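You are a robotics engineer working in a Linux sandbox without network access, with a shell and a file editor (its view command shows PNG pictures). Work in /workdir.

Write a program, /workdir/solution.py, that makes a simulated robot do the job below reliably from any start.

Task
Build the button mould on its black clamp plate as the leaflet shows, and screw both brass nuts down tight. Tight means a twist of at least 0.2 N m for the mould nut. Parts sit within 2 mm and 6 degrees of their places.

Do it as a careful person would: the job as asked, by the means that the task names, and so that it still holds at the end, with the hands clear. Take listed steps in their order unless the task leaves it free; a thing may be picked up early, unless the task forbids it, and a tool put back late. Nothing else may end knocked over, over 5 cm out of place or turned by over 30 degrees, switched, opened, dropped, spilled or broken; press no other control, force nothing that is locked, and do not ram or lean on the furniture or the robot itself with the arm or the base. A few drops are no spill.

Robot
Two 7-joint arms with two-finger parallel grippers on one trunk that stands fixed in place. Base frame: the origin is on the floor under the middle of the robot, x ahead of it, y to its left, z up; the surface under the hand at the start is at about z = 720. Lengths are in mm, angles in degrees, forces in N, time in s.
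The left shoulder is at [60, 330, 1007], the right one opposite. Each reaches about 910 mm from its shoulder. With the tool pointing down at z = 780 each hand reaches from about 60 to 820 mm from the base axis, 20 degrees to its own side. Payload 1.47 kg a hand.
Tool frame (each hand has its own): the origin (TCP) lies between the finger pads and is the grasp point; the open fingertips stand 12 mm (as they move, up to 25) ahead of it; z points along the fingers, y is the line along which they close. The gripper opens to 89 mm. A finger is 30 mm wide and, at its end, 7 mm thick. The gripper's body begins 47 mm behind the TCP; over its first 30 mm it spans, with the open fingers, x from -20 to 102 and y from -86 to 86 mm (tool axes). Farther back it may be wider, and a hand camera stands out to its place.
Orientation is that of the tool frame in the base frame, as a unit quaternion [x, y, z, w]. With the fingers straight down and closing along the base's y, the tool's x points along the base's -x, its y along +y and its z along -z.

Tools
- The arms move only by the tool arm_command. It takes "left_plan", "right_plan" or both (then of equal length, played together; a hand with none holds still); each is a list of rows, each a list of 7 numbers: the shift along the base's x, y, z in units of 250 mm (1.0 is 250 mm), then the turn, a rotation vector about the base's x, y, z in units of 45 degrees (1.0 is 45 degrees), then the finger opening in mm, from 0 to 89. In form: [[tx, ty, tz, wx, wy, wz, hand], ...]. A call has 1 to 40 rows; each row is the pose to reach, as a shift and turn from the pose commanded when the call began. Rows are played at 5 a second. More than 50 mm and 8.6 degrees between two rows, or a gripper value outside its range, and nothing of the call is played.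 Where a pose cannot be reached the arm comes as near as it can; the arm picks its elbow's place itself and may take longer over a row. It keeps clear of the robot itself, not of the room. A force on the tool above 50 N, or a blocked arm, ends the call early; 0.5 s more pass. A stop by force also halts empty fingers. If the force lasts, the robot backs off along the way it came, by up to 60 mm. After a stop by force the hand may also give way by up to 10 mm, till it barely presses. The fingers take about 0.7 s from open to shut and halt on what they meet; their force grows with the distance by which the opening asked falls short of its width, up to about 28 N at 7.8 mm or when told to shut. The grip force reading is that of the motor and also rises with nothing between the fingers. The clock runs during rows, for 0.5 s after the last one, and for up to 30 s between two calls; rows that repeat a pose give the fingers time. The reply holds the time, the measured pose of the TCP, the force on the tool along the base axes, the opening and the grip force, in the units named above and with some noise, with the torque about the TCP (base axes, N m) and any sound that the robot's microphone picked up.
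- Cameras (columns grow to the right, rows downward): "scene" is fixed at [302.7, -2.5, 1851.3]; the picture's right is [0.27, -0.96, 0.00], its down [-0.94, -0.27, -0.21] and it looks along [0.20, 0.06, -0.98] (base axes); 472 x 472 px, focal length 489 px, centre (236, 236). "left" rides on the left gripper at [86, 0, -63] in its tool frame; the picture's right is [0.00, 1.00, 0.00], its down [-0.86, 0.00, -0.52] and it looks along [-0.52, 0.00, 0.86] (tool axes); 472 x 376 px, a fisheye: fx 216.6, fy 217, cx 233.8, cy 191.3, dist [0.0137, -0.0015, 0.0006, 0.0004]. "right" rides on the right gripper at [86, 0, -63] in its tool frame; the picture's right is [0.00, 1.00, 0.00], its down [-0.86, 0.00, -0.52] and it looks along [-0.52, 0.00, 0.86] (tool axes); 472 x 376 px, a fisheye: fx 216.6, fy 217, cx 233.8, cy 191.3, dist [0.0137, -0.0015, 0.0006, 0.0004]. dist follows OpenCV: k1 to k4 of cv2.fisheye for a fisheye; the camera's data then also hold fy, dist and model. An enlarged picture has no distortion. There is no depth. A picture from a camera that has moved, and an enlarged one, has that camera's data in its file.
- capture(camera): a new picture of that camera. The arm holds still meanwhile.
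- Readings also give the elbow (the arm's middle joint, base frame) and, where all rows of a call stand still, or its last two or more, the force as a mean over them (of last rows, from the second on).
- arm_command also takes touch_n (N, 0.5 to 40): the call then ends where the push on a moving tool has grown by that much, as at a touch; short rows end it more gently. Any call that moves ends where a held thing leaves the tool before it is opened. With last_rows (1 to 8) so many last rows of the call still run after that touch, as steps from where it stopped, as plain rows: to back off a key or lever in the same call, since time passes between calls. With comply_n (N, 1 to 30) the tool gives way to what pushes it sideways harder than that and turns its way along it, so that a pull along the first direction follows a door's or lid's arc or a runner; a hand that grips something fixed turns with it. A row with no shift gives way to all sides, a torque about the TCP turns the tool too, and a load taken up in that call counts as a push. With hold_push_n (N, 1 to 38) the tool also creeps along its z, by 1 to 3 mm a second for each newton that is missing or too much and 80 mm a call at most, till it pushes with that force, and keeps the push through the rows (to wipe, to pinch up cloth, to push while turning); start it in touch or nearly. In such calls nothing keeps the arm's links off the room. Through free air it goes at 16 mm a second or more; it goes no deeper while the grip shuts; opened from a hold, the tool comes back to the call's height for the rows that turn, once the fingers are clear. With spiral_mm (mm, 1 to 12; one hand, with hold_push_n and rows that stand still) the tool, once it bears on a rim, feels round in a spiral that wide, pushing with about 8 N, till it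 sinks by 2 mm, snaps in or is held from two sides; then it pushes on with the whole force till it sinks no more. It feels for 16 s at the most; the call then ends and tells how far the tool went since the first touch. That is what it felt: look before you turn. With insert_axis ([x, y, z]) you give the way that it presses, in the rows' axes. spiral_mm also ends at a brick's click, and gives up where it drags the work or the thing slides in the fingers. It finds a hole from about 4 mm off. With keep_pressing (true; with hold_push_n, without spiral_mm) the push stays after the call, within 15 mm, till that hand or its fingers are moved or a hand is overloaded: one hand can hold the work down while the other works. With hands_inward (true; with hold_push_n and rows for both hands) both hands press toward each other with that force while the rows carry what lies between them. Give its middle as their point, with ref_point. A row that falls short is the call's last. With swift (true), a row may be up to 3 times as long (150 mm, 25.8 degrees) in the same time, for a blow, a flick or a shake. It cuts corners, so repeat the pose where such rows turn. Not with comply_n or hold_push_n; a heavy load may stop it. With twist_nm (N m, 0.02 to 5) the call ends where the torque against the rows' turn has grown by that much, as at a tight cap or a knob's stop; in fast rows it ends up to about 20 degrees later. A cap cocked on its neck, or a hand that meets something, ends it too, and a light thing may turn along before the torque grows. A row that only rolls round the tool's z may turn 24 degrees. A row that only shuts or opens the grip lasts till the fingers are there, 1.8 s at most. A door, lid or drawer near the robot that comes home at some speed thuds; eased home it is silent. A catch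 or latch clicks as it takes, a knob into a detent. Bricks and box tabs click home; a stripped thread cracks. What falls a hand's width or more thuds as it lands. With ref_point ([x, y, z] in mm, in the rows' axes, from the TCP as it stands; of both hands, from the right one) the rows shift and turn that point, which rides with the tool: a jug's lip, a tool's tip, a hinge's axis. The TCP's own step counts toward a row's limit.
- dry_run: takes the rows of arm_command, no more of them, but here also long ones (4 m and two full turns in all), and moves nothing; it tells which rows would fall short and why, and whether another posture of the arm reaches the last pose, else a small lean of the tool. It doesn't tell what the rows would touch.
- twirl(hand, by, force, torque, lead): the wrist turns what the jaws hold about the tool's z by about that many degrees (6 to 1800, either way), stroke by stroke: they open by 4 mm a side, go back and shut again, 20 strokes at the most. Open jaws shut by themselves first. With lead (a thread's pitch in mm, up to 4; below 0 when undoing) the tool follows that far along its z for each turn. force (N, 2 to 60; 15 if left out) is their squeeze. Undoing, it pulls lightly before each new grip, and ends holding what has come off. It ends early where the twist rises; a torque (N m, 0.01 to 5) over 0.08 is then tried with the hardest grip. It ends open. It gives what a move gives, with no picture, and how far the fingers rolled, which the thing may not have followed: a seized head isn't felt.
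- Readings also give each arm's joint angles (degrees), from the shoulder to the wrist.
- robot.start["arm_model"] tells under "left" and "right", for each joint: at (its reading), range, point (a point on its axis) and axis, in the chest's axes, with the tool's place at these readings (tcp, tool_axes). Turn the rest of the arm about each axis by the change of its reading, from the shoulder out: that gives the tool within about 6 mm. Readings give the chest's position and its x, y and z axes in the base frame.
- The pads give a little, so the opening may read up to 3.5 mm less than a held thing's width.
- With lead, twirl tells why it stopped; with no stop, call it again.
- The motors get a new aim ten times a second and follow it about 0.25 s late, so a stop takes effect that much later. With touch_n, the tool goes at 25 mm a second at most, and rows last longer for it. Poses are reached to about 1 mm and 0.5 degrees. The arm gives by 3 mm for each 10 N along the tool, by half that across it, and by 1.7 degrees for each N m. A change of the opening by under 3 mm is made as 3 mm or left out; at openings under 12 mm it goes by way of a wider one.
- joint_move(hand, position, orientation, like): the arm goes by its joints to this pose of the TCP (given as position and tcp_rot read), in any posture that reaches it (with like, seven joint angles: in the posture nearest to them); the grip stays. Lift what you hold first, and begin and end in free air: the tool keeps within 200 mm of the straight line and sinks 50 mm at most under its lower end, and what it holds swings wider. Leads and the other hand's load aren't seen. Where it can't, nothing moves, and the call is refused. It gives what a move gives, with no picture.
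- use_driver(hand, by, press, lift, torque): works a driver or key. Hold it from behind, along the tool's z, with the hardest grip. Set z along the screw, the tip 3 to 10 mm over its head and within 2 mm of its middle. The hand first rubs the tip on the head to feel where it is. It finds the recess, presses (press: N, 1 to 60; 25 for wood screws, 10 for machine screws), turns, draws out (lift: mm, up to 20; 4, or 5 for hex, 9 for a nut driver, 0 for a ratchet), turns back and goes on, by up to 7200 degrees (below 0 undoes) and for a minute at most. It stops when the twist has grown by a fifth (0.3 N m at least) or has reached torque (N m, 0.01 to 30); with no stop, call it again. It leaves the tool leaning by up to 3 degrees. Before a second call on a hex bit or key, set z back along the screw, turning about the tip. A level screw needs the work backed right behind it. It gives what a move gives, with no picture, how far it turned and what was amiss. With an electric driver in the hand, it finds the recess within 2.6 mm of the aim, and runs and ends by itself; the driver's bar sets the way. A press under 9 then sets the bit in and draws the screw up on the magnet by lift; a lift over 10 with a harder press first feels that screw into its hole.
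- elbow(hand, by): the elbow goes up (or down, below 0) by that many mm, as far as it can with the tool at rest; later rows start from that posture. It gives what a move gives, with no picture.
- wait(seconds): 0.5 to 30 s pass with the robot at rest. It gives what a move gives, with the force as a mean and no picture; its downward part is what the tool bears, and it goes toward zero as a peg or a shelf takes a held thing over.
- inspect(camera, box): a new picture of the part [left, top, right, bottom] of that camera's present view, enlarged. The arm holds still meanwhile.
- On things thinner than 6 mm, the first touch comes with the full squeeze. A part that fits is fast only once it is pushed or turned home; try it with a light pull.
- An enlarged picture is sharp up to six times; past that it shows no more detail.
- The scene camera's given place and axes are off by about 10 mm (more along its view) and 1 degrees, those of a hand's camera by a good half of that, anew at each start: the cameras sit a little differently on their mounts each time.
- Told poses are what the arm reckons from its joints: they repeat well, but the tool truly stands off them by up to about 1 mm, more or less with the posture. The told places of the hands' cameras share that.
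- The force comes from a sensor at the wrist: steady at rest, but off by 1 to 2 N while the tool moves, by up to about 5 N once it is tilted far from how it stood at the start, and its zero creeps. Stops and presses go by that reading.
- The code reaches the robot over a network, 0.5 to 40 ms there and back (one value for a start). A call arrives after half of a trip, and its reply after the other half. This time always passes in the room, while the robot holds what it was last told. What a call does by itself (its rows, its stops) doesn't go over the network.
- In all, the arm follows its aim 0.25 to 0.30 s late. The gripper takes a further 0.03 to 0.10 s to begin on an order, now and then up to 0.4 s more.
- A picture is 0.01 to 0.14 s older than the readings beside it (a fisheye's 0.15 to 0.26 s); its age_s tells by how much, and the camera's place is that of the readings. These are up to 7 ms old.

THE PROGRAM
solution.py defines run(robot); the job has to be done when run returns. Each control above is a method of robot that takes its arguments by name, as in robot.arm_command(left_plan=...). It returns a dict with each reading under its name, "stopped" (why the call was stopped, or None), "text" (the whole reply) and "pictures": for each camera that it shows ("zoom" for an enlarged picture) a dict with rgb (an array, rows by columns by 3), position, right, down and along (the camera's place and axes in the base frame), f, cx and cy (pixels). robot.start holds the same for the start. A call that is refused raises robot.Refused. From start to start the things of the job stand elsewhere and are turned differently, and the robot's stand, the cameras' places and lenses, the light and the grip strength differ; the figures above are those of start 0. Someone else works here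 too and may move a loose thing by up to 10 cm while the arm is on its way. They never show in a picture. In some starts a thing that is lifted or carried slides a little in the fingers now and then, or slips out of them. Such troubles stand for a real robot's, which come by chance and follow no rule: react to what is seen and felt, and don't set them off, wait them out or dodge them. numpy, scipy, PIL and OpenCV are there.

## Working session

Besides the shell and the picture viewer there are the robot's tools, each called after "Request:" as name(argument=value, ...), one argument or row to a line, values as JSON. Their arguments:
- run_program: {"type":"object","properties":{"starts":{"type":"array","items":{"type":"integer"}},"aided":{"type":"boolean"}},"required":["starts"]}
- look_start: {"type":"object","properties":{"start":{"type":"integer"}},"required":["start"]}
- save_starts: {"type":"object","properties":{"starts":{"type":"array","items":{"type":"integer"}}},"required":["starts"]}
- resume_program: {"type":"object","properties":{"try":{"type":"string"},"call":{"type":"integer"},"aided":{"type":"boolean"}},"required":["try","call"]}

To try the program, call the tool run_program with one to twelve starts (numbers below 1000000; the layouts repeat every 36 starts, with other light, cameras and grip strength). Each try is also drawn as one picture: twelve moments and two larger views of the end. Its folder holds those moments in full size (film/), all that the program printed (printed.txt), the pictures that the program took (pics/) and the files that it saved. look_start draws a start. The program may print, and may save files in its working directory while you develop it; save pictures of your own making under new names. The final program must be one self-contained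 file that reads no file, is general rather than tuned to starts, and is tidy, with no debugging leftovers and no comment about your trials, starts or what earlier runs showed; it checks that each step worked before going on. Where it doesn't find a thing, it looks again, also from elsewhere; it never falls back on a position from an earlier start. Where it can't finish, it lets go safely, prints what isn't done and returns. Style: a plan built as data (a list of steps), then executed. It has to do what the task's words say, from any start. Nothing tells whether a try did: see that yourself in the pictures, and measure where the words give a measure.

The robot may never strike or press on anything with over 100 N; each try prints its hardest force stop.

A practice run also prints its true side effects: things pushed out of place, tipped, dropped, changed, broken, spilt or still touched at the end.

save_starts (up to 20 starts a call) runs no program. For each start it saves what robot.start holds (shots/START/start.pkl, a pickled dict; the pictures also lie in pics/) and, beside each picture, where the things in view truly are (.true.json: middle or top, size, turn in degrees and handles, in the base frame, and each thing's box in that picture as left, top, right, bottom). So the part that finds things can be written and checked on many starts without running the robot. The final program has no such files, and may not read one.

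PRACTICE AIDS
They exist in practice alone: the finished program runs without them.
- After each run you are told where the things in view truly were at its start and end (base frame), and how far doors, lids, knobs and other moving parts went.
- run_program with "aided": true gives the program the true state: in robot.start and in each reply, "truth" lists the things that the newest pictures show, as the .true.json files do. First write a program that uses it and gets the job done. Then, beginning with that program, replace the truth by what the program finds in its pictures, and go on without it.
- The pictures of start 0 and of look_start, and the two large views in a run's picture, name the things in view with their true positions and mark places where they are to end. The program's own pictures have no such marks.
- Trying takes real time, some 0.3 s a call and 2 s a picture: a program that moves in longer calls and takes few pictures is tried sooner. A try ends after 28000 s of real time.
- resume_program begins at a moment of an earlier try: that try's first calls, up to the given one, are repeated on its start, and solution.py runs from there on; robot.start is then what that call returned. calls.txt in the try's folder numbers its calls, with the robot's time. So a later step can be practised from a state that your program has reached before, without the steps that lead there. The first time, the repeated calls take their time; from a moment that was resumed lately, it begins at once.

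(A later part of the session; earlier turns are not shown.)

```bash
cd /workdir; kill -- -$(cat /tmp/bash_jobs.1000/d12e9dd84a0d/pid) 2>/dev/null; cat src/c_arm.py src/d_vision.py
```

```text
# -------------------------------------------------------------------------------------- arms

CAMERA = pose((86, 0, -63.4), np.array([[0, 1, 0], [-.8559, 0, -.5171], [-.5171, 0, .8559]]).T)
UPPER_AND_FOREARM, WRIST_OFFSET, WRIST_TO_TCP, WRIST_RADIUS = 648.8, 76.0, 247.0, 75.0
TRAVEL_Z = 875.0     # the empty fingers clear the studs
CARRY_Z = 842.0      # and so does the foot of a carried part
HAND_SKIN = hand(89).skin()[::7]


class Arm:
    """One arm with its gripper and camera. Poses are those of the tool, as the arm tells them."""

    def __init__(self, robot, side):
        self.robot, self.side = robot, side
        self.sign = 1 if side == 'left' else -1
        start = robot.start
        self.shoulder = np.add(start['chest position'], start['arm_model'][side]['point'][0])
        self.lens = start['pictures'][side]
        self.home = pose(self.shoulder * [1, 1, 0] + [400, self.sign * 130, 980], tool_axes(self.sign * 18))
        self.mount, self.table_chroma, self.balked = np.eye(4), None, False
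        self.take(start)
        self.aim = self.tool
        self.asked = self.opening

    def take(self, reply):
        def read(name):
            return np.array(reply[f'{self.side}_{name}'], float)
        self.tool = pose(read('position'), Rotation.from_quat(read('tcp_rot')).as_matrix())
        self.force, self.moment = read('force'), read('moment')
        self.opening, self.joints = float(read('opening')), read('joint angles')
        return reply

    def bearing(self, tool):
        return heading(tool[:3, 3] - WRIST_TO_TCP * tool[:3, 2] - self.shoulder)

    def roll(self, tool):
        """How far the last joint stands from the middle of its range."""
        return wrap(heading(tool[:3, 0]) - self.bearing(tool))

    def wrist(self, tool):
        roll = np.radians(self.roll(tool))
        return carry(tool, (-WRIST_OFFSET * np.cos(roll), -WRIST_OFFSET * np.sin(roll), -WRIST_TO_TCP))

    def spare_reach(self, tool):
        out = tool[:3, 3] - WRIST_TO_TCP * tool[:3, 2] - self.shoulder
        along = out @ tool[:3, 2]
        return UPPER_AND_FOREARM - np.hypot(norm(out - along * tool[:3, 2]) - WRIST_OFFSET, along)

    def play(self, poses, opening=None, **options):
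        """One call through these poses; returns why it ended early, or None."""
        if opening is not None:
            self.asked = float(np.clip(opening, 0, 89))
        rows = []
        for target in poses:
            turn = Rotation.from_matrix(target[:3, :3] @ self.aim[:3, :3].T).as_rotvec(degrees=True)
            rows.append([*((target[:3, 3] - self.aim[:3, 3]) / 250), *(turn / 45), self.asked])
        reply = self.take(self.robot.arm_command(**{f'{self.side}_plan': rows}, **options))
        if reply['stopped']:
            way = [blend(start, end, part) for start, end in zip((self.aim, *poses), poses)
                   for part in np.linspace(0, 1, 5 + int(2 * norm(end - start)))]
            self.aim = min(way, key=lambda point: norm((point - self.tool)[:3] * (60, 60, 60, 1)))
        else:
            self.aim = poses[-1]
        return reply['stopped']

    def line(self, start, end, step, turn=8.0):
        """Poses from start to end; the yaw goes the way that the last joint can."""
        def numbers(tool):
            yaw, roll = heading(tool[:3, 0]), self.roll(tool)
            if abs(roll) > 165 and abs(wrap(roll - self.joints[6])) < 25:
                roll = self.joints[6]
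            yaw += 360 * round((self.bearing(tool) + roll - yaw) / 360)
            plain = tool_axes(yaw, lean_of(tool))
            return np.r_[tool[:3, 3], yaw, lean_of(tool), untwist(pose(axes=plain.T @ tool[:3, :3]))[3:]]
        a, b = numbers(start), numbers(end)
        count = int(max(1, np.ceil(norm((b - a)[:3]) / step), np.ceil(norm((b - a)[3:]) / turn)))
        return [pose(v[:3], tool_axes(*v[3:5])) @ twist([0, 0, 0, *v[5:]])
                for v in np.linspace(a, b, count + 1)[1:]]

    def go(self, *waypoints, step=45.0, opening=None, rest=1, **options):
        """Straight lines through the waypoints; returns why it ended early, or None."""
        poses = []
        for start, end in zip((self.aim, *waypoints), waypoints):
            poses += self.line(start, end, step)
        poses += [poses[-1]] * rest
        while poses:
            turns = [norm(untwist(inv(self.aim) @ target)[3:]) for target in poses[:40]]
            count = next((i for i, turn in enumerate(turns) if turn > 165), len(turns))
            stopped = self.play(poses[:count], opening, **options)
            if stopped:
                return stopped
            poses = poses[count:]
        return None

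    def move(self, *waypoints, **options):
        """Like go, but it has to arrive."""
        for way in (waypoints, waypoints[-1:]):
            stopped = self.go(*way, **options)
            miss = untwist(inv(way[-1]) @ self.tool)
            if stopped:
                break
            if norm(miss[:3]) < 2.5 and norm(miss[3:]) < 2:
                self.aim = blend(self.aim, self.tool, 0.25)
                return
            log('    MISS', miss, self.force)  #DEV
            self.aim = self.tool
        self.balked = not stopped
        raise Trouble(f'the {self.side} hand did not get there ({stopped or "out of reach"})')

    def press(self, force, rows=2, **options):
        """Pushes straight down with a steady force; returns why it ended early, or None."""
        plan = {f'{self.side}_plan': [[0, 0, 0, 0, 0, 0, self.asked]] * rows}
        reply = self.take(self.robot.arm_command(**plan, hold_push_n=force, insert_axis=[0, 0, -1], **options))
        self.aim = raised(self.aim, self.tool[2, 3] - self.aim[2, 3])
        return reply['stopped']

    def fingers(self, opening):
        self.play([self.aim] * 2, opening)

    def rest(self):
        self.take(self.robot.wait(seconds=0.5))
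        return self

    def twisted(self, elbow=90):
        """Whether the arm has balked, its elbow has swung out by more than that, or its wrist has turned over."""
        return self.balked or abs(self.joints[2]) > elbow or abs(self.joints[4]) > 90

    def straighten(self):
        """Goes home by the joints, into the posture with the elbow up."""
        self.go(raised(self.aim, max(0, self.home[2, 3] - self.aim[2, 3])))
        if self.tool[2, 3] < TRAVEL_Z - 5:
            raise Trouble(f'the {self.side} arm is stuck')
        self.take(self.robot.joint_move(
            hand=self.side, position=list(self.home[:3, 3]),
            orientation=list(Rotation.from_matrix(self.home[:3, :3]).as_quat()), like=[-18, 0, 0, 120, 0, 60, 0]))
        self.aim, self.balked = self.tool, False

    def camera(self):
        return self.tool @ CAMERA @ self.mount

    def look(self, points):
        """An enlarged picture that holds these points, as far as the lens shows them."""
        seen = carry(inv(self.camera()), points)
        flat = np.clip(seen[:, :2] / np.maximum(seen[:, 2:], 1), (-1.5, -1.15), (1.5, 1.0))
        low, high = flat.min(0), flat.max(0)
        half = np.maximum((high - low) / 2, 0.17)
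        corners = (low + high) / 2 + half * np.array([[-1, -1], [1, -1], [-1, 1], [1, 1]])
        radius = np.maximum(norm(corners, axis=1, keepdims=True), 1e-6)
        lens = self.lens
        u, v = (corners * np.arctan(radius) / radius * lens['f'] + (lens['cx'], lens['cy'])).T
        rows, columns = lens['rgb'].shape[:2]
        box = np.clip([max(u[0], u[2]), max(v[0], v[1]), min(u[1], u[3]), min(v[2], v[3])],
                      0, [columns, rows] * 2)
        reply = self.robot.inspect(camera=self.side, box=[float(edge) for edge in box])
        return View(reply['pictures']['zoom'], self)


def overhead(point, height, yaw, lean):
    """The tool pose that puts the camera that high over a point."""
    axes = tool_axes(yaw, lean)
    return pose(np.add(point, (0, 0, height)) - axes @ CAMERA[:3, 3], axes)


def square(point, half):
    return np.add(point, [(a * half, b * half, 0) for a in (-1, 1) for b in (-1, 1)])


def grown(points, by):
    return np.vstack([points + way * by for way in (*np.eye(3), *-np.eye(3))])


# ------------------------------------------------------------------------------------ vision

OPPONENTS = np.array([[.577, .577, .577], [1.06, -1.06, 0], [.5, .5, -1]], np.float32)
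CLEAR_EDGE = 0.06


class View:
    """An enlarged picture from a hand's camera."""

    def __init__(self, picture, arm):
        left, _, right = np.linalg.svd(np.array([picture[k] for k in ('right', 'down', 'along')]).T)
        self.tool = pose(arm.tool[:3, 3], left @ right @ CAMERA[:3, :3].T)
        self.told, self.arm = self.tool @ CAMERA, arm
        self.fingers = Shape(solids=hand(arm.opening).moved(self.tool).solids[6:-1])
        self.focal, self.centre = picture['f'], np.array([picture['cx'], picture['cy']]) - 0.5
        self.rgb = picture['rgb']
        self.size, self.known_edges = np.array(self.rgb.shape[1::-1]), np.zeros((*self.rgb.shape[:2], 2), np.float32)

    @property
    def camera(self):
        return self.told @ self.arm.mount

    def smooth(self):
        return cv2.GaussianBlur(self.rgb.astype(np.float32), (0, 0), 0.8)

    def pixels(self, points):
        """Where points, given in the camera's frame, fall."""
        return self.centre + self.focal * points[..., :2] / np.maximum(points[..., 2:], 1)

    def shows(self, points, border=3):
        pixels = self.pixels(carry(inv(self.camera), points))
        return ((pixels > border) & (pixels < self.size - 1 - border)).all(-1)

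    def clear(self, points, hiding):
        """Which of these points are in the picture with nothing before them."""
        clear = self.shows(points)
        clear[clear] = ~(self.fingers + hiding).hides(self.camera[:3, 3], points[clear], 0.7)
        return clear

    def discount(self, shape):
        """From now on, the edges of what is known to be there count for nothing else."""
        edges = Shape(shape.edges[self.shows(shape.edges[:, 0])], shape.solids).visible(self.camera[:3, 3])
        ends = carry(inv(self.camera), edges[:, :1] + edges[:, 1:] * [[-1.2], [1.2]])
        for (start, end), depth in zip(self.pixels(ends), ends[:, 0, 2]):
            way = (end - start) / max(norm(end - start), 1e-9)
            cv2.line(self.known_edges, *np.rint([start, end]).astype(int).tolist(), (way[1], -way[0]),
                     int(np.clip(2 * self.focal / depth, 1, 30)))

    def exposes(self, thing, hiding):
        """Whether most of what the fingers leave to be seen of a thing is not hidden otherwise."""
        points = thing.shape.visible(self.camera[:3, 3])[:, 0]
        return self.clear(points, hiding).sum() > max(15, 0.5 * self.clear(points, Shape()).sum())


def sample(image, pixels):
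    pixels = pixels.astype(np.float32)
    return cv2.remap(image, pixels[..., 0], pixels[..., 1], cv2.INTER_LINEAR, borderMode=cv2.BORDER_REPLICATE)


def nearest_edges(image, pixels, normals, radius):
    """For each pixel, how far along its normal the best edge lies, and that edge's contrast."""
    step = max(1.0, radius / 8)
    count = int(np.ceil(radius / step))
    offsets = np.arange(-count - 2, count + 3) * step
    line = pixels[:, None] + offsets[:, None] * normals[:, None]
    along = normals[:, None, ::-1] * (1, -1)
    profile = np.mean([sample(image, line + aside * along) for aside in (-2, 0, 2)], axis=0)
    slope = norm((profile[:, 2:] - profile[:, :-2]) @ OPPONENTS.T, axis=2)
    before, here, after = slope[:, :-2], slope[:, 1:-1], slope[:, 2:]
    peaks = np.where((here >= before) & (here > after), here / (profile[:, 2:-2].mean(2) + 30), 0)
    best = (np.arange(len(pixels)), (np.sqrt(peaks) * np.exp(-(offsets[2:-2] / radius) ** 2)).argmax(1))
    bend = np.minimum(before[best] - 2 * here[best] + after[best], -1e-9)
    nudge = np.clip((before[best] - after[best]) / bend / 2, -0.5, 0.5)
    return offsets[2:-2][best[1]] + nudge * step, peaks[best]


class Match:
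    """The edges of a shape that one view shows, and where the picture has them."""

    def __init__(self, view, image, shape, seen, radius, hiding):
        edges = shape.visible(inv(seen)[:3, 3])
        edges = edges[view.clear(carry(view.camera @ seen, edges[:, 0]), hiding)]
        self.view, self.points, self.ways = view, edges[:, 0], edges[:, 1]
        local = carry(seen, self.points)
        pixels = view.pixels(local)
        along = view.pixels(carry(seen, self.points + 0.1 * edges[:, 1])) - pixels
        self.normals = along[:, ::-1] * (1, -1) / np.maximum(norm(along, axis=1, keepdims=True), 1e-9)
        self.found, self.contrast, self.scale = pixels, np.zeros(0), 1.0
        if len(edges):
            self.scale = view.focal / np.median(local[:, 2])
            offsets, self.contrast = nearest_edges(image, pixels, self.normals, max(2.0, radius * self.scale))
            self.found = pixels + offsets[:, None] * self.normals
            self.contrast *= np.abs((sample(view.known_edges, self.found[None])[0] * self.normals).sum(1)) < 0.93

    def misses(self, seen):
        """In mm, across each edge."""
        return ((self.view.pixels(carry(seen, self.points)) - self.found) * self.normals).sum(1) / self.scale


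def adjust(views, shape, seen_by, spread, radius, hiding=Shape()):
    """Finds the numbers x for which the shape, posed by seen_by(x) in each view's camera frame,
    lies on the pictures' edges; spread tells how far each may be from 0. Gives x and the share
    of the edges that were met."""
    spread = np.array(spread, float)
    free = np.flatnonzero(spread)
    images = [view.smooth() for view in views]
    x = np.zeros(len(spread))
    for reach in np.geomspace(radius, 0.9, 3 + int(radius)):
        matches = [Match(view, image, shape, seen, reach, hiding)
                   for view, image, seen in zip(views, images, seen_by(x))]
        contrast = np.concatenate([match.contrast for match in matches])
        if len(contrast) < 12:
            return x, 0.0

        def misses(numbers):
            return np.concatenate([match.misses(seen) for match, seen in zip(matches, seen_by(numbers))])
        miss = misses(x)
        slopes = np.array([misses(x + 0.01 * np.eye(len(x))[i]) - miss for i in free]).T / 0.01
        change = np.zeros(len(free))
        for _ in range(4):
            weight = np.minimum(contrast / 0.2, 1) ** 2 / (1 + ((miss + slopes @ change) / (reach / 4)) ** 2)
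            weighed = slopes.T * weight / (0.7 * reach) ** 2
            change = -np.linalg.solve(weighed @ slopes + np.diag(spread[free] ** -2),
                                      weighed @ miss + x[free] / spread[free] ** 2)
        x[free] += change
    return x, float(np.mean((np.abs(misses(x)) < 0.6) & (contrast > CLEAR_EDGE)))


def fit(views, shape, guess, spread, radius, hiding=Shape()):
    """The shape's pose near the guess, and the share of its edges that were met."""
    x, share = adjust(views, shape, lambda x: [inv(view.camera) @ guess @ twist(x) for view in views],
                      spread, radius, hiding)
    return guess @ twist(x), share


def as_seen(view, thing, hiding):
    """A thing's edges toward this view, moved to just where the picture has them, in its own frame."""
    seen = inv(view.camera) @ thing.pose
    match = Match(view, view.smooth(), thing.kind.shape, seen, 0.9, hiding)
    points = carry(seen, match.points)
    points[:, :2] = (match.found - view.centre) / view.focal * points[:, 2:]
    shown = np.stack([carry(inv(seen), points), match.ways], 1)[match.contrast > CLEAR_EDGE]
    rest = thing.kind.shape.visible(inv(seen)[:3, 3])
    return Shape(np.vstack([shown, rest[~view.clear(carry(thing.pose, rest[:, 0]), hiding)]]))


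def chroma(rgb):
    """Red over green and green over blue; shadow leaves them as they are."""
    return -np.diff(np.log(rgb + 6.0), axis=-1)


def likeness(rgb, colour, table):
    """From 0 to 1: how well pixels show a colour, which is told against the table's. Glare half counts."""
    colour, seen = np.array(colour, np.float32), chroma(rgb) - table.astype(np.float32)
    like = np.exp(-((seen - colour) ** 2).sum(-1) / max(0.55 * norm(colour), 0.12) ** 2)
    return np.maximum(like, np.clip((rgb.max(-1) - 235) / 20, 0, 0.6))


def features(view, pixels, colour):
    """For a grid of pixels: the edge there, as a vector at twice its angle, and the likeness to a colour."""
    flat = sample(view.smooth(), pixels)
    by_x, by_y = np.gradient(flat @ OPPONENTS.T, axis=(0, 1))
    edge = ((by_x + 1j * by_y) ** 2).sum(2) / (flat.mean(2) + 30) ** 2
    edge *= (1 - 0.6 * norm(sample(view.known_edges, pixels), axis=2)) / (np.abs(edge) + CLEAR_EDGE ** 2)
    return np.dstack([edge.real, edge.imag, likeness(flat, colour, view.arm.table_chroma), np.ones(edge.shape)])


def ground_map(views, grid, colour):
    """The features of a level grid of points, as means over the views."""
    total = np.zeros((*grid.shape[:2], 4), np.float32)
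    for view in views:
        shown = 8 * np.argwhere(view.shows(grid[::8, ::8]))
        if len(shown):
            patch = tuple(slice(max(0, low - 8), high + 8) for low, high in zip(shown.min(0), shown.max(0)))
            pixels = view.pixels(carry(inv(view.camera), grid[patch]))
            total[patch] += features(view, pixels, colour) * view.shows(grid[patch])[..., None]
    return total[..., :3] / np.maximum(total[..., 3:], 1)


def sightings(views, kind, low, high, yaws=None, floor=TABLE):
    """The likeliest poses of a kind of thing between two corners, with their scores."""
    yaws = kind.yaws() if yaws is None else yaws
    face, edges = kind.face.edges, kind.shape.visible(np.array([0, 0, 5000.]))
    edges = edges[np.abs(edges[:, 0, 2] - kind.level) < 4]
    size = norm(np.vstack([edges, face])[:, 0, :2], axis=1).max()
    cell = 1 + int(size > 31) + int(size > 90)
    half = int(size / cell) + 2
    cells = (np.subtract(high, low) // cell).astype(int) + 2 * half
    x, y = np.mgrid[:cells[0] * cell, :cells[1] * cell] + np.reshape(low, (2, 1, 1)) - half * cell - (cell - 1) / 2
    ground = ground_map(views, np.dstack([x, y, np.full(x.shape, floor + kind.level)]), kind.colour)
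    layers = cv2.split(cv2.resize(ground, tuple(cells[::-1]), interpolation=cv2.INTER_AREA))

    def mean_over(layer, points, weights):
        pattern = np.zeros((2 * half + 1,) * 2, np.float32)
        np.add.at(pattern, tuple(np.rint(points[:, :2] / cell + half).astype(int).T), weights / len(points))
        return cv2.filter2D(layer, -1, pattern)[half:-half, half:-half]
    best, turned = np.zeros((2, *(cells - 2 * half)), np.float32)
    for yaw in yaws:
        turn = upright(0, 0, 0, yaw)
        points, ways = carry(turn, edges[:, 0]), carry(turn, edges[:, 1])
        wanted = -(ways[:, 0] + 1j * ways[:, 1]) ** 2
        score = ((mean_over(layers[0], points, wanted.real) + mean_over(layers[1], points, wanted.imag))
                 * mean_over(layers[2], carry(turn, face[:, 0]), 1.0))
        turned[score > best], best = yaw, np.maximum(score, best)
    peaks = np.argwhere((best >= cv2.dilate(best, np.ones((9, 9)))) & (best > 0.03))
    return [(float(best[peak]), Thing(kind, upright(*(low + cell * np.array(peak)), floor, turned[peak])))
            for peak in sorted(map(tuple, peaks), key=best.__getitem__, reverse=True)[:80]]


def tumbled(views, part, point, seed):
    """The frame at the middle of a plate or block that lies near a point, tipped in any way."""
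    half = part.shape.solids[0].half
    grid = np.array(list(itertools.product((-1, -.85, -.45, 0, .45, .85, 1), repeat=3)))
    grid = grid[np.isin((np.abs(grid) == 1).sum(1), (1, 2))]
    outward, within = np.trunc(grid), np.abs(grid) < 1
    on_edge, weight = within.sum(1) == 1, np.where(within, half, 1).prod(1)
    maps = [features(view, np.mgrid[:view.size[0], :view.size[1]].transpose(1, 2, 0), part.colour) for view in views]
    for layers in maps:
        layers[..., :2] = sum(size * cv2.GaussianBlur(layers[..., :2], (0, 0), size) for size in (2, 7)) / 2

    def frames(x):
        axes = Rotation.from_euler('ZYX', x[3:].T, degrees=True).as_matrix()
        return axes, x[:3].T

    def cost(x):
        axes, middle = frames(x)
        turn = axes.transpose(0, 2, 1)
        points, score = middle[:, None] + grid * half @ turn, 0
        for view, layers in zip(views, maps):
            eye = (view.camera[:3, 3] - middle)[:, None] @ axes
            seen = weight * (eye * outward > half).any(2)
            local = carry(inv(view.camera), points)
            pixels = view.pixels(local)
            way = (view.pixels(local + within @ turn @ view.camera[:3, :3]) - pixels) @ (1, 1j)
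            found = cv2.remap(layers, *pixels[..., ::-1].astype(np.float32).transpose(2, 0, 1), cv2.INTER_LINEAR)
            edge = -(found[..., :2] @ (1, -1j) * way ** 2).real / np.maximum(np.abs(way) ** 2, 1e-9)
            score += (np.average(edge, 1, seen * on_edge + 1e-9) + 0.1) * np.average(found[..., 2], 1, seen * ~on_edge + 1e-9)
        return np.maximum(TABLE - 2 - points[..., 2].min(1), 0) / 20 - score
    bounds = [*np.add.outer(point[:2], (-40, 40)), (TABLE, TABLE + 100), (-120, 120), (-75, 75), (-120, 120)]
    found = differential_evolution(cost, bounds, strategy='randtobest1bin', maxiter=110, popsize=45, tol=0,
                                   seed=seed, polish=False, updating='deferred', vectorized=True)
    return pose(*frames(found.x)[::-1])


def resting(part, middle):
    """The things that a plate or block with its middle in that frame can be."""
    turns = [twist([0, 0, 0, *turn]) for turn in (np.zeros(3), *180 * np.eye(3))]
    things = [Thing(kind, middle @ turn @ pose((0, 0, -part.height / 2)) @ inv(kind.rest))
              for kind in kinds_of(part) for turn in turns[:4 if kind.symmetry == 360 else 2]]
    return [thing for thing in things if thing.pose[2, 2] > max(other.pose[2, 2] for other in things) - 0.01]


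def settle(views, thing, radius=3.0, hiding=Shape(), unseen=0.0):
    """Slides a thing on its support to where the views show it; gives the share of edges met."""
    points, spread = thing.shape.edges[::3, 0], [radius, radius, 0, 0, 0, thing.kind.yaw_step * bool(thing.kind.symmetry)]
    steps, shares, weights = [], [], []
    for view in views:
        shown = view.clear(points, hiding).mean()
        if shown > 0.2:
            found, share = fit([view], thing.kind.shape, thing.pose, spread, radius, hiding)
            steps.append(untwist(inv(thing.pose) @ found))
            shares.append(share)
            weights.append(share ** 4 * shown ** 2 + 1e-9)
    if not steps:
        return unseen
    thing.pose = thing.pose @ twist(np.average(steps, 0, weights))
    return float(np.mean(shares))


def pin_down(view, thing, radius, hiding):
    """Settles a thing from several starts, so that no neighbouring edge is taken for its own."""
    for reach in (radius, 1.0):
        tries = [Thing(thing.kind, pose(shift) @ thing.pose) for shift in (np.zeros(3), *square(np.zeros(3), 0.7 * reach))]
        shares = [settle([view], other, reach, hiding) for other in tries]
        best = np.argmax(shares + np.array([0.02, 0, 0, 0, 0]))
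        thing.pose = tries[best].pose
    return shares[best]


def side_up(views, thing, hiding):
    """A thing's kind, with a flat plate's marks telling whether it lies upside down."""
    part = thing.kind.part
    if part not in UPSIDE_DOWN or thing.kind not in (part, UPSIDE_DOWN[part]):
        return thing.kind
    _, share = fit(views, part.marks, thing.pose, [.2, .2, 0, 0, 0, 0], 1, hiding)
    log('   marks', round(share, 2))  #DEV
    return part if share > 0.3 else UPSIDE_DOWN[part]


def polish(views, thing, spread, hiding):
    """Fits a thing to several views at once, anew from round its best pose while that meets more edges."""
    def tried(step):
        place, share = fit(views, thing.kind.shape, thing.pose @ twist(step), spread, 2, hiding)
        moved = Thing(thing.kind, place)
        sunk = moved.shape.skin()[:, 2].min() < TABLE - 2 or (apart and moved.overlaps(hiding, 2.5))
        return (thing.pose, 0.0) if sunk else (place, share)
    steps, apart = np.diag(spread)[np.flatnonzero(spread)], not thing.overlaps(hiding, 2.5)
    thing.pose, best = tried(np.zeros(6))
    for _ in range(3):
        place, share = max(map(tried, (*steps, *-steps)), key=lambda result: result[1])
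        if share < best + 0.03:
            break
        thing.pose, best = place, share
    return best
```

```bash
cd /workdir; cat src/e_bench.py src/f_planner.py
```

```text
# ------------------------------------------------------------------------------------- bench

WHOLE_TABLE = np.array([[240, -580], [950, 580]])
BEHIND_LEAFLET = between((-235, -3, -10), (235, 400, 300))


def stations(shift):
    """The points over which the cameras look at the table."""
    return [np.array([x - shift, side * (y - shift)]) for side in (1, -1)
            for x, y in ((400, 410), (400, 140), (750, 140), (750, 410))]


def within(thing, low, high):
    return (low < thing.pose[:2, 3]).all() and (thing.pose[:2, 3] < high).all()


class Bench:
    """What stands where on the table, and the ways to find that out."""

    def __init__(self, robot):
        self.arms, self.refused = [Arm(robot, side) for side in SIDES], robot.Refused
        self.clamp = {}             # the clamp plate's pose as each arm has it
        self.done = {}              # for each step that is done, the move that did it
        self.fixtures, self.loose, self.leaflet, self.rack = [], [], None, None
        self.move, self.grip = None, None       # what is under way
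        self.failed, self.refuted = [], []      # poses of the tool and things that led to trouble

    @property
    def todo(self):
        return [step for step in PLAN if step not in self.done]

    @property
    def mould(self):
        """The clamp plate with the parts that are in, in its own frame."""
        return sum((step.kind.shape.moved(pose(step.seat)) for step in self.done), CLAMP.shape)

    @property
    def travel_z(self):
        return max([TRAVEL_Z] + [thing.top[2] + 50 for thing in self.loose])

    def scenery(self, arm, but=None):
        return self.mould.moved(self.clamp[arm]) + together(
            thing for thing in self.fixtures + self.loose if thing is not but)

    def park(self, arm):
        try:
            self.fly(arm, arm.home)
            if not arm.twisted(elbow=50):
                return
        except Trouble as trouble:
            print(f'Going home by the joints: {trouble}.')
        arm.straighten()

    def use(self, arm):
        """Clears the way for one arm."""
        for other in self.arms:
            if other is not arm or arm.twisted():
                self.park(other)
        return arm

    def pulled_back(self, arm, tool, spare=12):
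        """This pose, or the nearest one toward the shoulder that is in reach and off the leaflet."""
        back = pose(np.append((arm.shoulder - tool[:3, 3])[:2], 0) / norm((arm.shoulder - tool[:3, 3])[:2]) * 8)
        for _ in range(40):
            if arm.spare_reach(tool) > spare and (
                    self.leaflet is None or self.leaflet.shape.distance(carry(tool, HAND_SKIN)).min() > spare):
                break
            tool = back @ tool
        return tool

    def fly(self, arm, target, height=0, **options):
        """Up, across and, ready to stop at a touch, down."""
        if norm(untwist(inv(arm.aim) @ target)) < 1:
            return
        height = height or self.travel_z
        up, over = (raised(tool, max(0, height - tool[2, 3])) for tool in (arm.aim, target))
        arm.move(*(self.pulled_back(arm, tool, 2) for tool in (up, *arm.line(up, over, 45))), **options)
        if height > target[2, 3]:
            arm.move(target, step=5, touch_n=8, rest=2)

    def scan(self, point):
        """Four enlarged pictures from high over a point."""
        arm, point = self.use(self.arms[int(point[1] < 0)]), np.append(point[:2], TABLE)
        self.fly(arm, self.pulled_back(arm, overhead((max(point[0], 340), *point[1:]), 340, 0, 15)), opening=89)
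        return [arm.look(square(corner, 125)) for corner in square(point, 80)]

    def survey(self, shift=0):
        views = [view for point in stations(shift) for view in self.scan(point)]
        for arm in self.arms:
            arm.table_chroma = np.median([chroma(view.rgb[::8, ::8]) for view in views if view.arm is arm], (0, 1, 2))
        return views

    def calibrate(self, arm, clamp):
        """Views of the clamp plate from all round tell how the camera sits on the hand."""
        self.use(arm)
        marks = CLAMP.shape.edges[::12, 0]
        seen = []

        def misses(x):
            return np.concatenate([x[:6] / [6, 6, 6, .7, .7, .7]] + [
                (carry(told @ twist(x[:6]) @ plate_pose, marks) - carry(upright(*x[6:8], yaw=x[8]), marks)).ravel() / 2
                for told, plate_pose in seen])
        x = np.r_[np.zeros(6), clamp[:2, 3], heading(clamp[:, 0])]
        for roll, lean, aside in ((-110, 0, 0), (-70, 15, 70), (-30, 30, -70), (0, 5, 70),
                                  (30, 25, 70), (70, 10, -70), (110, 0, 0)):
            axes = tool_axes(heading(clamp[:3, 3] - arm.shoulder) + roll, lean)
            tool = pose(clamp[:3, 3] - axes @ carry(CAMERA, (aside, -55, 230)), axes)
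            self.fly(arm, self.pulled_back(arm, raised(tool, max(0, TRAVEL_Z - tool[2, 3]))), rest=3)
            view = arm.look(grown(carry(clamp, marks), 15))
            guesses = sightings([view], CLAMP, x[6:8] - 30, x[6:8] + 30, x[8] + np.arange(-4.5, 5, 1.5))[:2]
            fits = [fit([view], CLAMP.shape, guess.pose, [5, 5, 12, 1, 1, 2], 9) for _, guess in guesses]
            found, share = max(fits, key=lambda result: result[1], default=(None, 0))
            if share > 0.6:
                seen.append((view.told, inv(view.camera) @ found))
                x = least_squares(misses, x, loss='soft_l1', f_scale=0.4).x
                arm.mount, clamp = twist(x[:6]), upright(*x[6:8], yaw=x[8])
        if len(seen) < 4:
            raise Trouble('the clamp plate was not seen clearly')
        self.clamp[arm] = clamp

    def find_fixtures(self, views):
        self.fixtures, self.leaflet = [], None
        for kind in (LEAFLET, RACK, STAND):
            yaws = np.arange(-125, -55, 1.0) if kind is LEAFLET else None
            rated = []
            for score, thing in self.free(sightings(views, kind, *WHOLE_TABLE, yaws), 3):
                radius = 15 if kind is LEAFLET else 4
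                near = [view for view in views if view.shows(thing.shape.edges[:, 0]).any()]
                thing.pose, share = fit(near, kind.shape, thing.pose, [radius, 4, 0, 0, 0, 1], radius)
                rated.append((score * (1 + share), thing))
            if not rated:
                raise Trouble(f'the {kind.name} was not found')
            self.fixtures.append(max(rated, key=lambda entry: entry[0])[1])
            self.leaflet = self.fixtures[0]
        self.rack = self.fixtures[1]

    def printed(self, thing):
        """Whether a sighting may be just a picture on the leaflet."""
        return self.leaflet is not None and BEHIND_LEAFLET.moved(self.leaflet.pose).distance([thing.middle])[0] < 0

    def free(self, seen, count, dropped=False):
        """The first sightings that do not lie in something known; dropped things may lean on it."""
        known, kept = self.scenery(self.arms[0]), []
        for score, thing in seen:
            if dropped and known.distance([thing.middle])[0] > 0:
                thing.drop_onto(known)
            if not thing.overlaps(known, 4 if dropped else 1.5) and not self.printed(thing):
                kept.append((score, thing))
            if len(kept) == count:
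                break
        return kept

    def missing(self, part):
        return sum(step.kind is part for step in self.todo) - sum(thing.kind.part is part for thing in self.loose)

    def flat_tops(self, low, high):
        """Where a dropped part may lie, between two corners: corners and height."""
        for solid in self.scenery(self.arms[0]).solids:
            skin = solid.skin()
            start, end = np.maximum(low, skin[:, :2].min(0)), np.minimum(high, skin[:, :2].max(0))
            if solid.half[:2].min() > 12.8 and solid.frame[2, 2] > 0.99 and (end - start).min() > 10:
                yield start, end, skin[:, 2].max()

    def candidates(self, part, views, low, high, dropped):
        """Sightings of a part between two corners, each with its score and its share of edges met."""
        seen, count = [], (3 if part.size > 20 else 5) * (1 + 2 * dropped)
        low, high = np.maximum(low, WHOLE_TABLE[0]), np.minimum(high, WHOLE_TABLE[1])
        if part is PIN:
            pins = (Thing(PIN, self.rack.pose @ pose((x, 0, 4))) for x in (72, 24, -24, -72))
            seen += [(0.6, pin) for pin in pins if within(pin, low, high)]
        for kind in kinds_of(part) if dropped else [part] * (part is not PIN):
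            for start, end, floor in [(low, high, TABLE)] + dropped * list(self.flat_tops(low, high)):
                found = sightings(views, kind, start, end, floor=floor)
                if kind.symmetry == 360:    # its ends are easily mistaken for each other
                    found = [(score, Thing(kind, thing.pose @ upright(0, 0, 0, yaw)))
                             for score, thing in found for yaw in (0, 180)]
                seen += self.free(found, count if floor == TABLE else 4, dropped)
        return [(score, settle(views, thing, hiding=self.near(thing)), thing)
                for score, thing in seen if score > (0.08 if dropped else 0.2)]

    def ranked(self, candidates):
        def merit(score, share, thing):
            doubts = sum(other.kind.part is thing.kind.part and gap(other.pose, thing.pose) < 12 for other in self.refuted)
            return score * share ** 2 / 2 ** (2 * doubts + (thing.pose[2, 3] > TABLE + 6))
        return sorted(candidates, key=lambda entry: -merit(*entry))

    def vacant(self, thing, within_mm=1.5):
        return not thing.overlaps(self.scenery(self.arms[0], thing.kind is PIN and self.rack), within_mm)

    def take_stock(self, views):
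        """Finds the parts that stand on the table, the large first."""
        for large in (True, False):
            seen = [entry for part in PARTS if (part.size > 20) == large
                    for entry in self.candidates(part, views, *WHOLE_TABLE, False)]
            for score, share, thing in self.ranked(seen):
                if share > 0.42 and score * share > 0.18 and self.missing(thing.kind) and self.vacant(thing):
                    self.loose.append(thing)

    def look_closely(self, guess):
        """Three views from near, of a part that seems to lie there."""
        point, arm, views = guess.pose[:3, 3], self.use(self.arms[int(guess.pose[1, 3] < 0)]), []
        for ahead, aside in ((20, -55), (-65, 0), (20, 55)):
            tool = overhead((max(point[0], 380) + ahead, point[1] + aside, point[2]), 215, 0, 15)
            tool[2, 3] = max(tool[2, 3], self.travel_z, guess.top[2] + 50)
            self.fly(arm, self.pulled_back(arm, tool), opening=89, rest=3)
            views.append(arm.look(grown(guess.shape.edges[:, 0], 35)))
            views[-1].discount(self.scenery(arm))
        return views

    def make_out(self, guess, views):
        """The likeliest way for a part to lie near a guess, if there is one, with score and share."""
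        point = guess.pose[:2, 3]
        seen = self.ranked(self.candidates(guess.kind.part, views, point - 25, point + 25, True))
        rated = []
        for leaning in (0, 1):
            for score, _, start in seen[:5]:
                thing, kind = Thing(start.kind, start.pose), start.kind
                spread = [3, 3, 4 * leaning, 6 * leaning * (kind is kind.part or kind.part.symmetry > 0), 6 * leaning,
                          1.7 * kind.yaw_step * bool(kind.symmetry)]
                share = polish(views, thing, spread, self.near(thing)) - 0.12 * leaning
                thing.pose = raised(thing.pose, max(0, TABLE - thing.shape.skin()[:, 2].min()))
                if self.vacant(thing, 2.6):
                    rated = self.ranked(rated + [(score, share, thing)])
            if rated and rated[0][1] > 0.75:
                break
        for _, _, thing in rated[:1]:
            thing.kind = side_up(views, thing, self.near(thing))
        return rated[:1]

    def find(self, part, scans):
        """Looks closely at the best sightings of a part, and believes the clear ones, or else the best one."""
        tried, doubtful = [], []
        seen = self.ranked([entry for scan in scans for entry in self.candidates(part, *scan, True)])
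        log('  rated', [(t.kind.name, round(a, 2), round(b, 2), *np.round(untwist(t.pose)[[0, 1, 2, 5]]).astype(int).tolist()) for a, b, t in seen[:4]])  #DEV
        for _, share, guess in seen:
            if (self.missing(part) and len(tried) < 4 and share > 0.25 and self.vacant(guess, 3)
                    and all(gap(guess.pose, other.pose) > 18 for other in tried)):
                tried.append(guess)
                for score, share, thing in self.make_out(guess, self.look_closely(guess)):
                    if share > 0.58 and score > 0.15:
                        self.loose.append(thing)
                    elif share > 0.42 and score * share > 0.06:
                        doubtful.append((score, share, thing))
        for _, _, thing in self.ranked(doubtful)[:min(1, self.missing(part))]:
            self.loose.append(thing)
        self.refuted += [guess for guess in tried if all(gap(guess.pose, thing.pose) > 18 for thing in self.loose)]

    def search(self, points):
        """Checks the loose parts round these points, and looks there for the missing ones."""
        scans = [(self.scan(point), point[:2] - 180, point[:2] + 180) for point in points]
        dump(self, scans)  #DEV
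        every_view = [view for views, _, _ in scans for view in views]
        if settle(every_view, self.rack, unseen=1) < 0.3:
            self.loose = [thing for thing in self.loose if thing.kind is not PIN]
            self.find_fixtures(self.survey())
        for views, low, high in scans:
            self.loose = [thing for thing in self.loose if not within(thing, low, high)
                          or settle(views, thing, hiding=self.near(thing), unseen=1) > 0.45]
        for view in every_view:
            view.discount(self.scenery(view.arm))
        for part in sorted(filter(self.missing, PARTS), key=lambda part: -part.size):
            self.find(part, scans)

    def near(self, thing, arm=None):
        """What stands close enough to a thing to hide it or to be in the hand's way."""
        solids = self.scenery(arm or self.arms[0], thing).solids
        return Shape(solids=tuple(solid for solid in solids if solid.distance(thing.top[None])[0] < 170))

    def explore(self):
        for shift in (0, 60, -40):
            views = self.survey(shift)
            seen = [entry for arm in self.arms for entry in
                    sightings([view for view in views if view.arm is arm], CLAMP, *WHOLE_TABLE)[:2]]
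            for _, clamp in sorted(seen, key=lambda entry: -entry[0])[:1]:
                try:
                    for arm in self.arms[::-1]:
                        self.calibrate(arm, clamp.pose)
                    self.find_fixtures(views)
                    return self.take_stock(views)
                except Trouble as trouble:
                    print(f'Looking again: {trouble}.')
        raise Trouble('the clamp plate, the rack or the leaflet was not found')


# ----------------------------------------------------------------------------------- planner

PLAY = 9.0      # how much wider than a part the fingers stand before and after a grip
LEANS = (0, 10, 20, 30)
SHIFTS = (0, 6, -6, 12, -12, 20, -20, 28, -28, 36, -36)
SIGHT = drum(4, 10, 104).moved(CAMERA @ twist([0, 0, 0, -13, 0, 0]))      # from the camera to the fingertips
MIDDLE = upright(480, 0)        # where both hands work most easily
HOLLOW = 4.0    # how much deeper the fingers may go where a fallen part leans on something


@dataclass(eq=False)
class Move:
    """A way for one hand to take a thing from its pose to a seat."""
    cost: float = np.inf
    arm: Arm = None
    thing: Thing = None
    start: np.ndarray = None    # the thing's pose, turned to suit the hand as far as its shape allows
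    seat: np.ndarray = None
    hold: np.ndarray = None     # the tool's pose in the thing's frame
    width: float = 0            # between the fingers


def hold_at(kind, lean, shift, width):
    """The tool's pose in a part's frame, with the fingers' lowest corner at the height kind.tips."""
    axes = tool_axes(0, lean)
    return pose([shift, 0, kind.tips + 15 * abs(axes[2, 0])] - fingertip(width) * axes[:, 2], axes)


def bite(kind, hold, width):
    """How much of a part the pads take hold of; nothing if they meet it where it is wider."""
    def depth(points):
        local = carry(inv(hold), points)
        return np.minimum(15 - np.abs(local[:, 0]), fingertip(width) - local[:, 2])
    if kind.symmetry and not any(solid.drum for solid in kind.shape.solids):
        return kind.height - carry(hold, [(0, 0, fingertip(width))])[0, 2] + 15 * abs(hold[2, 0])
    if width != kind.width:     # from end to end
        return 3 + depth(carry(kind.rest, [(0, 0, 0), (0, 0, width)])).min()
    length = 0
    for solid in kind.shape.solids:
        if abs(solid.half[1] - width / 2) < 1:
            axis = np.outer(np.arange(-solid.half[2], solid.half[2], 0.25), (0, 0, 1))
            length += 0.25 * (depth(carry(solid.frame, axis)) > (kind is not kind.part)).sum()
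        elif solid.half[1] > width / 2 and depth(solid.skin()).max() > -1:
            return 0
    return length


def holds(kind, leans, reach=0.0):
    """Ways to hold a part: the cost, the tool's pose in the part's frame, and the width.
    With reach, the fingers may stand that much farther from its middle."""
    fallen = kind is not kind.part
    sides = [(0, kind.width)] + [(90, 26)] * (kind is RISER)
    if abs(kind.rest[0, 2]) > 0.995:
        sides += [(90, kind.part.height)]
    if kind.symmetry == 360:
        sides += [(yaw + 180, width) for yaw, width in sides]
    for (yaw, width), lean, shift, sunk in itertools.product(sides, leans, SHIFTS, (0, HOLLOW)[:1 + fallen]):
        hold = upright(0, 0, -sunk, yaw) @ hold_at(kind, lean, shift, width)
        long = kind.shape.edges[:, 0, yaw // 90 % 2].max() * bool(kind.symmetry)
        length = bite(kind, hold, width) if abs(shift) <= max(6, 0.45 * long) + reach else 0
        if length > 4.3:
            yield abs(lean) / 8 + 4 * (lean < 0) + min(abs(shift) / 8, 3) ** 2 + 8 / (length - 3.7), hold, width


def strain(arm, tool, rise):
    """The cost of a pose for the arm, which also has to stand that much higher."""
    spare, roll = min(arm.spare_reach(tool), arm.spare_reach(raised(tool, rise))), abs(arm.roll(tool))
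    lean = lean_of(tool)
    if spare < 4 or roll > (135 if lean < -5 else 110 if lean > 35 else 160) or (lean > 35 and spare > 430):
        return np.inf
    return (max(0, 35 - spare) / 8) ** 2 + (((roll - 88) / 30) ** 2 if lean > 35 else (roll / 100) ** 4)


def lowest_tip(tool, gripper):
    return carry(tool, Shape(solids=gripper.solids[6:12:5]).skin())[:, 2].min()


def crowding(arm, tool, gripper, cloud):
    """The cost of what stands close to the hand."""
    lowest = lowest_tip(tool, gripper)
    if lowest < TABLE + 0.5 or norm(cloud - arm.wrist(tool), axis=1).min() < WRIST_RADIUS + 10:
        return np.inf
    cloud = cloud[(cloud[:, 2] > lowest) & (norm(cloud[:, :2] - tool[:2, 3], axis=1) < 220)]
    local = carry(inv(tool), cloud)
    room = gripper.distance(local).min(initial=7)
    if room < 1.7:
        return np.inf
    return (7 - room) ** 2 / 2 + 3 * (SIGHT.distance(local).min(initial=1) < 0)


def easiest(bench, arm, places, hold, width, cloud, rise):
    """Of these poses of a part, the one that suits a hold best, after its cost."""
    def rating(tool):
        return strain(arm, tool, rise) + 4 * sum(norm(untwist(inv(other) @ tool)) < 25 for other in bench.failed)
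    gripper = hand(width + PLAY, width)
    best, choice = np.inf, None
    for cost, place in sorted(((rating(place @ hold), place) for place in places), key=lambda entry: entry[0]):
        if cost >= best:
            break
        cost += crowding(arm, place @ hold, gripper, cloud)
        if cost < best:
            best, choice = cost, place
    return best, choice


def best_move(bench, thing, ways, seats, rise=CARRY_Z - TABLE):
    """The easiest of these ways to hold a thing and take it to one of the poses that seats(arm) gives."""
    best, ways = Move(), sorted(ways, key=lambda way: way[0])
    for arm in bench.arms:
        cloud = bench.scenery(arm, thing).skin()
        for cost, hold, width in ways:
            if cost >= best.cost:
                break
            taking, start = easiest(bench, arm, thing.kind.alike(thing.pose), hold, width, cloud,
                                    CARRY_Z - thing.pose[2, 3])
            if cost + taking < best.cost:
                giving, seat = easiest(bench, arm, seats(arm), hold, width, cloud, rise)
                if cost + taking + giving < best.cost:
                    best = Move(cost + taking + giving, arm, thing, start, seat, hold, width)
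    return best


def cheapest(moves):
    return min(moves, key=lambda move: move.cost, default=Move())


def free_spots(bench, thing, kind, count):
    """Poses for a thing, as that kind, at some points in easy reach of both hands that leave it most room."""
    points = [(x, y) for x in range(340, 600, 15) for y in range(-240, 241, 15)]
    yaws = np.arange(0, 360, 30 if kind.symmetry else 360)
    outline = np.vstack([kind.shape.edges[::10, 0], [(0, side * (kind.width / 2 + 18), 0) for side in (-1, 0, 1)]])
    outlines = np.array([carry(upright(0, 0, TABLE + 5, yaw), outline * (1, 1, 0)) for yaw in yaws])
    scenery = bench.scenery(bench.arms[0], thing)
    room = np.array([scenery.distance((outlines + (*point, 0)).reshape(-1, 3)).reshape(len(yaws), -1).min(1)
                     for point in points])
    worth = np.minimum(room, 45).max(1) - norm(points - MIDDLE[:2, 3], axis=1) / 20
    chosen = []
    for i in np.argsort(-worth):
        if len(chosen) < count and all(norm(np.subtract(points[i], points[j])) > 40 for j in chosen):
            chosen.append(i)
    spots = [upright(*points[i], yaw=yaw) for i in chosen for yaw in yaws[room[i] > np.clip(room[i].max() - 3, 4, 20)]]
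    return spots if kind.symmetry else [place for spot in spots for place in kind.alike(spot)]


def lifting_hold(kind):
    """How a fallen part is held for righting it: the hand leans back while the part lies low."""
    backhand = -20 if kind.part.size > 35 else -30
    if kind.tilt[2, 0] > 0:
        return hold_at(kind, backhand, kind.ahead, kind.width)
    return kind.rest @ hold_at(kind.part, backhand, kind.ahead, kind.width)


def handy_spots(bench, thing, kind, count):
    """Free spots; for a fallen kind, only those from which it is easily righted."""
    spots = free_spots(bench, thing, kind, count)
    if kind is kind.part:
        return spots
    hold, cloud = lifting_hold(kind), bench.scenery(bench.arms[0], thing).skin()
    return [spot for spot in spots if any(
        easiest(bench, arm, [spot], hold, kind.width, cloud, CARRY_Z - TABLE)[0] < 4 for arm in bench.arms)]


def best_fit(bench, thing, step):
    """The easiest way to take a part to its seat."""
    kind = step.kind
    ways = holds(kind, LEANS)
    if kind is NUT:     # the hand has to turn round the stud
        ways = [(8 * lean, hold_at(NUT, lean, 0, NUT.width), NUT.width) for lean in (0, 1.5, 3, 4.5)]
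    return best_move(bench, thing, ways, lambda arm: kind.alike(bench.clamp[arm] @ pose(step.seat)),
                     CARRY_Z - TABLE - step.seat[2])


def best_shift(bench, thing):
    """The easiest way to put a thing where there is room round it."""
    kind = thing.kind
    spots = [raised(spot, HOLLOW * (kind is not kind.part)) for spot in handy_spots(bench, thing, kind, 5)]
    return best_move(bench, thing, holds(kind, (*LEANS, 40, 50, -10, -20, -30), 24), lambda arm: spots)


def best_lift(bench, thing):
    """The easiest way to right a fallen part."""
    kind, hold = thing.kind, lifting_hold(thing.kind)
    lowest = min(carry(kind.tilt, kind.shape.skin())[:, 2].min(),
                 lowest_tip(kind.tilt @ hold, hand(kind.width + PLAY)) - 1)
    landing = pose((*-(kind.tilt @ kind.outcome)[:2, 3], -lowest)) @ kind.tilt
    turn = upright(0, 0, 0, -heading((kind.tilt @ kind.outcome)[:, 0]) * bool(kind.becomes.symmetry))
    spots = [spot @ turn @ landing for spot in handy_spots(bench, thing, kind.becomes, 8)]
    return best_move(bench, thing, [(0, hold, kind.width)], lambda arm: spots)


def pressing_poses(arm, thing, cloud):
    """The easiest poses with the shut fingers on top of a thing, each after its cost."""
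    skin, gripper, rated = thing.shape.skin(), hand(0), []
    for along, aside, yaw, lean in itertools.product((0, -.5, .5), (0, -5, 5), range(0, 360, 30), (0, 25)):
        axes = tool_axes(heading(thing.pose[:, 0]) + yaw, lean)
        point = carry(thing.pose, (along * thing.kind.size, aside, 0))
        under = skin[norm((skin - point)[:, :2], axis=1) < 8]
        tool = pose((*point[:2], under[:, 2].max(initial=0)) - fingertip(0) * axes[:, 2] + 15 * np.sign(lean) * axes[:, 0], axes)
        cost = strain(arm, tool, 40) + 4 * abs(along) + abs(aside) / 2 + lean / 8
        if cost < np.inf and len(under):
            rated.append((cost, tool))
    rated = [(cost + crowding(arm, tool, gripper, cloud), tool) for cost, tool in rated]
    return sorted(rated, key=lambda entry: entry[0])[:8]


def best_drag(bench, thing):
    """The easiest way to drag a thing to where the fingers have more room. It may nudge loose parts aside."""
    def merit(way):
        room = scenery.distance(carry(way, fingers)).reshape(-1, 2).min(1).max()
        return min(room, 25) - gap(way @ thing.pose, MIDDLE) / 10

    def meets(shape, way):
        walls = cloud[(cloud[:, 2] > thing.shape.skin()[:, 2].min() + 3) & (shape.distance(cloud) < 0.5)]
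        least = thing.shape.distance(walls).min(initial=0) - 1
        return np.logical_or.accumulate([thing.shape.moved(step).distance(walls).min(initial=0) < least for step in way])
    kind, scenery, best, ways = thing.kind, bench.scenery(bench.arms[0], thing), Move(), []
    cloud, fixed = scenery.skin(), bench.mould.moved(bench.clamp[bench.arms[0]]) + together(bench.fixtures)
    fingers = np.vstack([carry(place, (along * kind.size, side * (kind.width / 2 + 8), kind.tips + 3))
                         for place in kind.alike(thing.pose) for along in (0, -.4, .4) for side in (1, -1)])
    for bearing in heading(bench.rack.pose[:, 0]) + np.arange(0, 360, 15):
        way = [pose(by * upright(0, 0, 0, bearing)[:3, 0]) for by in range(15, 200, 15)]
        blocked, nudges = meets(fixed, way), meets(scenery, way)
        ways += [(merit(way[i]) - merit(pose()) - i / 4, nudges[i], way[:i + 1])
                 for i in range(1, len(way), 2) if not blocked[i]]
    for arm in bench.arms:
        for (cost, tool), (gain, nudge, way) in itertools.product(pressing_poses(arm, thing, cloud), ways):
            if gain > 2 and cost - gain + 20 * nudge < best.cost:
                cost = max(cost, *(strain(arm, step @ tool, 40) + crowding(arm, step @ tool, hand(0), cloud) for step in way))
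                best = cheapest([best, Move(cost - gain + 20 * nudge, arm, thing, thing.pose, way[-1] @ thing.pose,
                                            inv(thing.pose) @ tool)])
    return best
```

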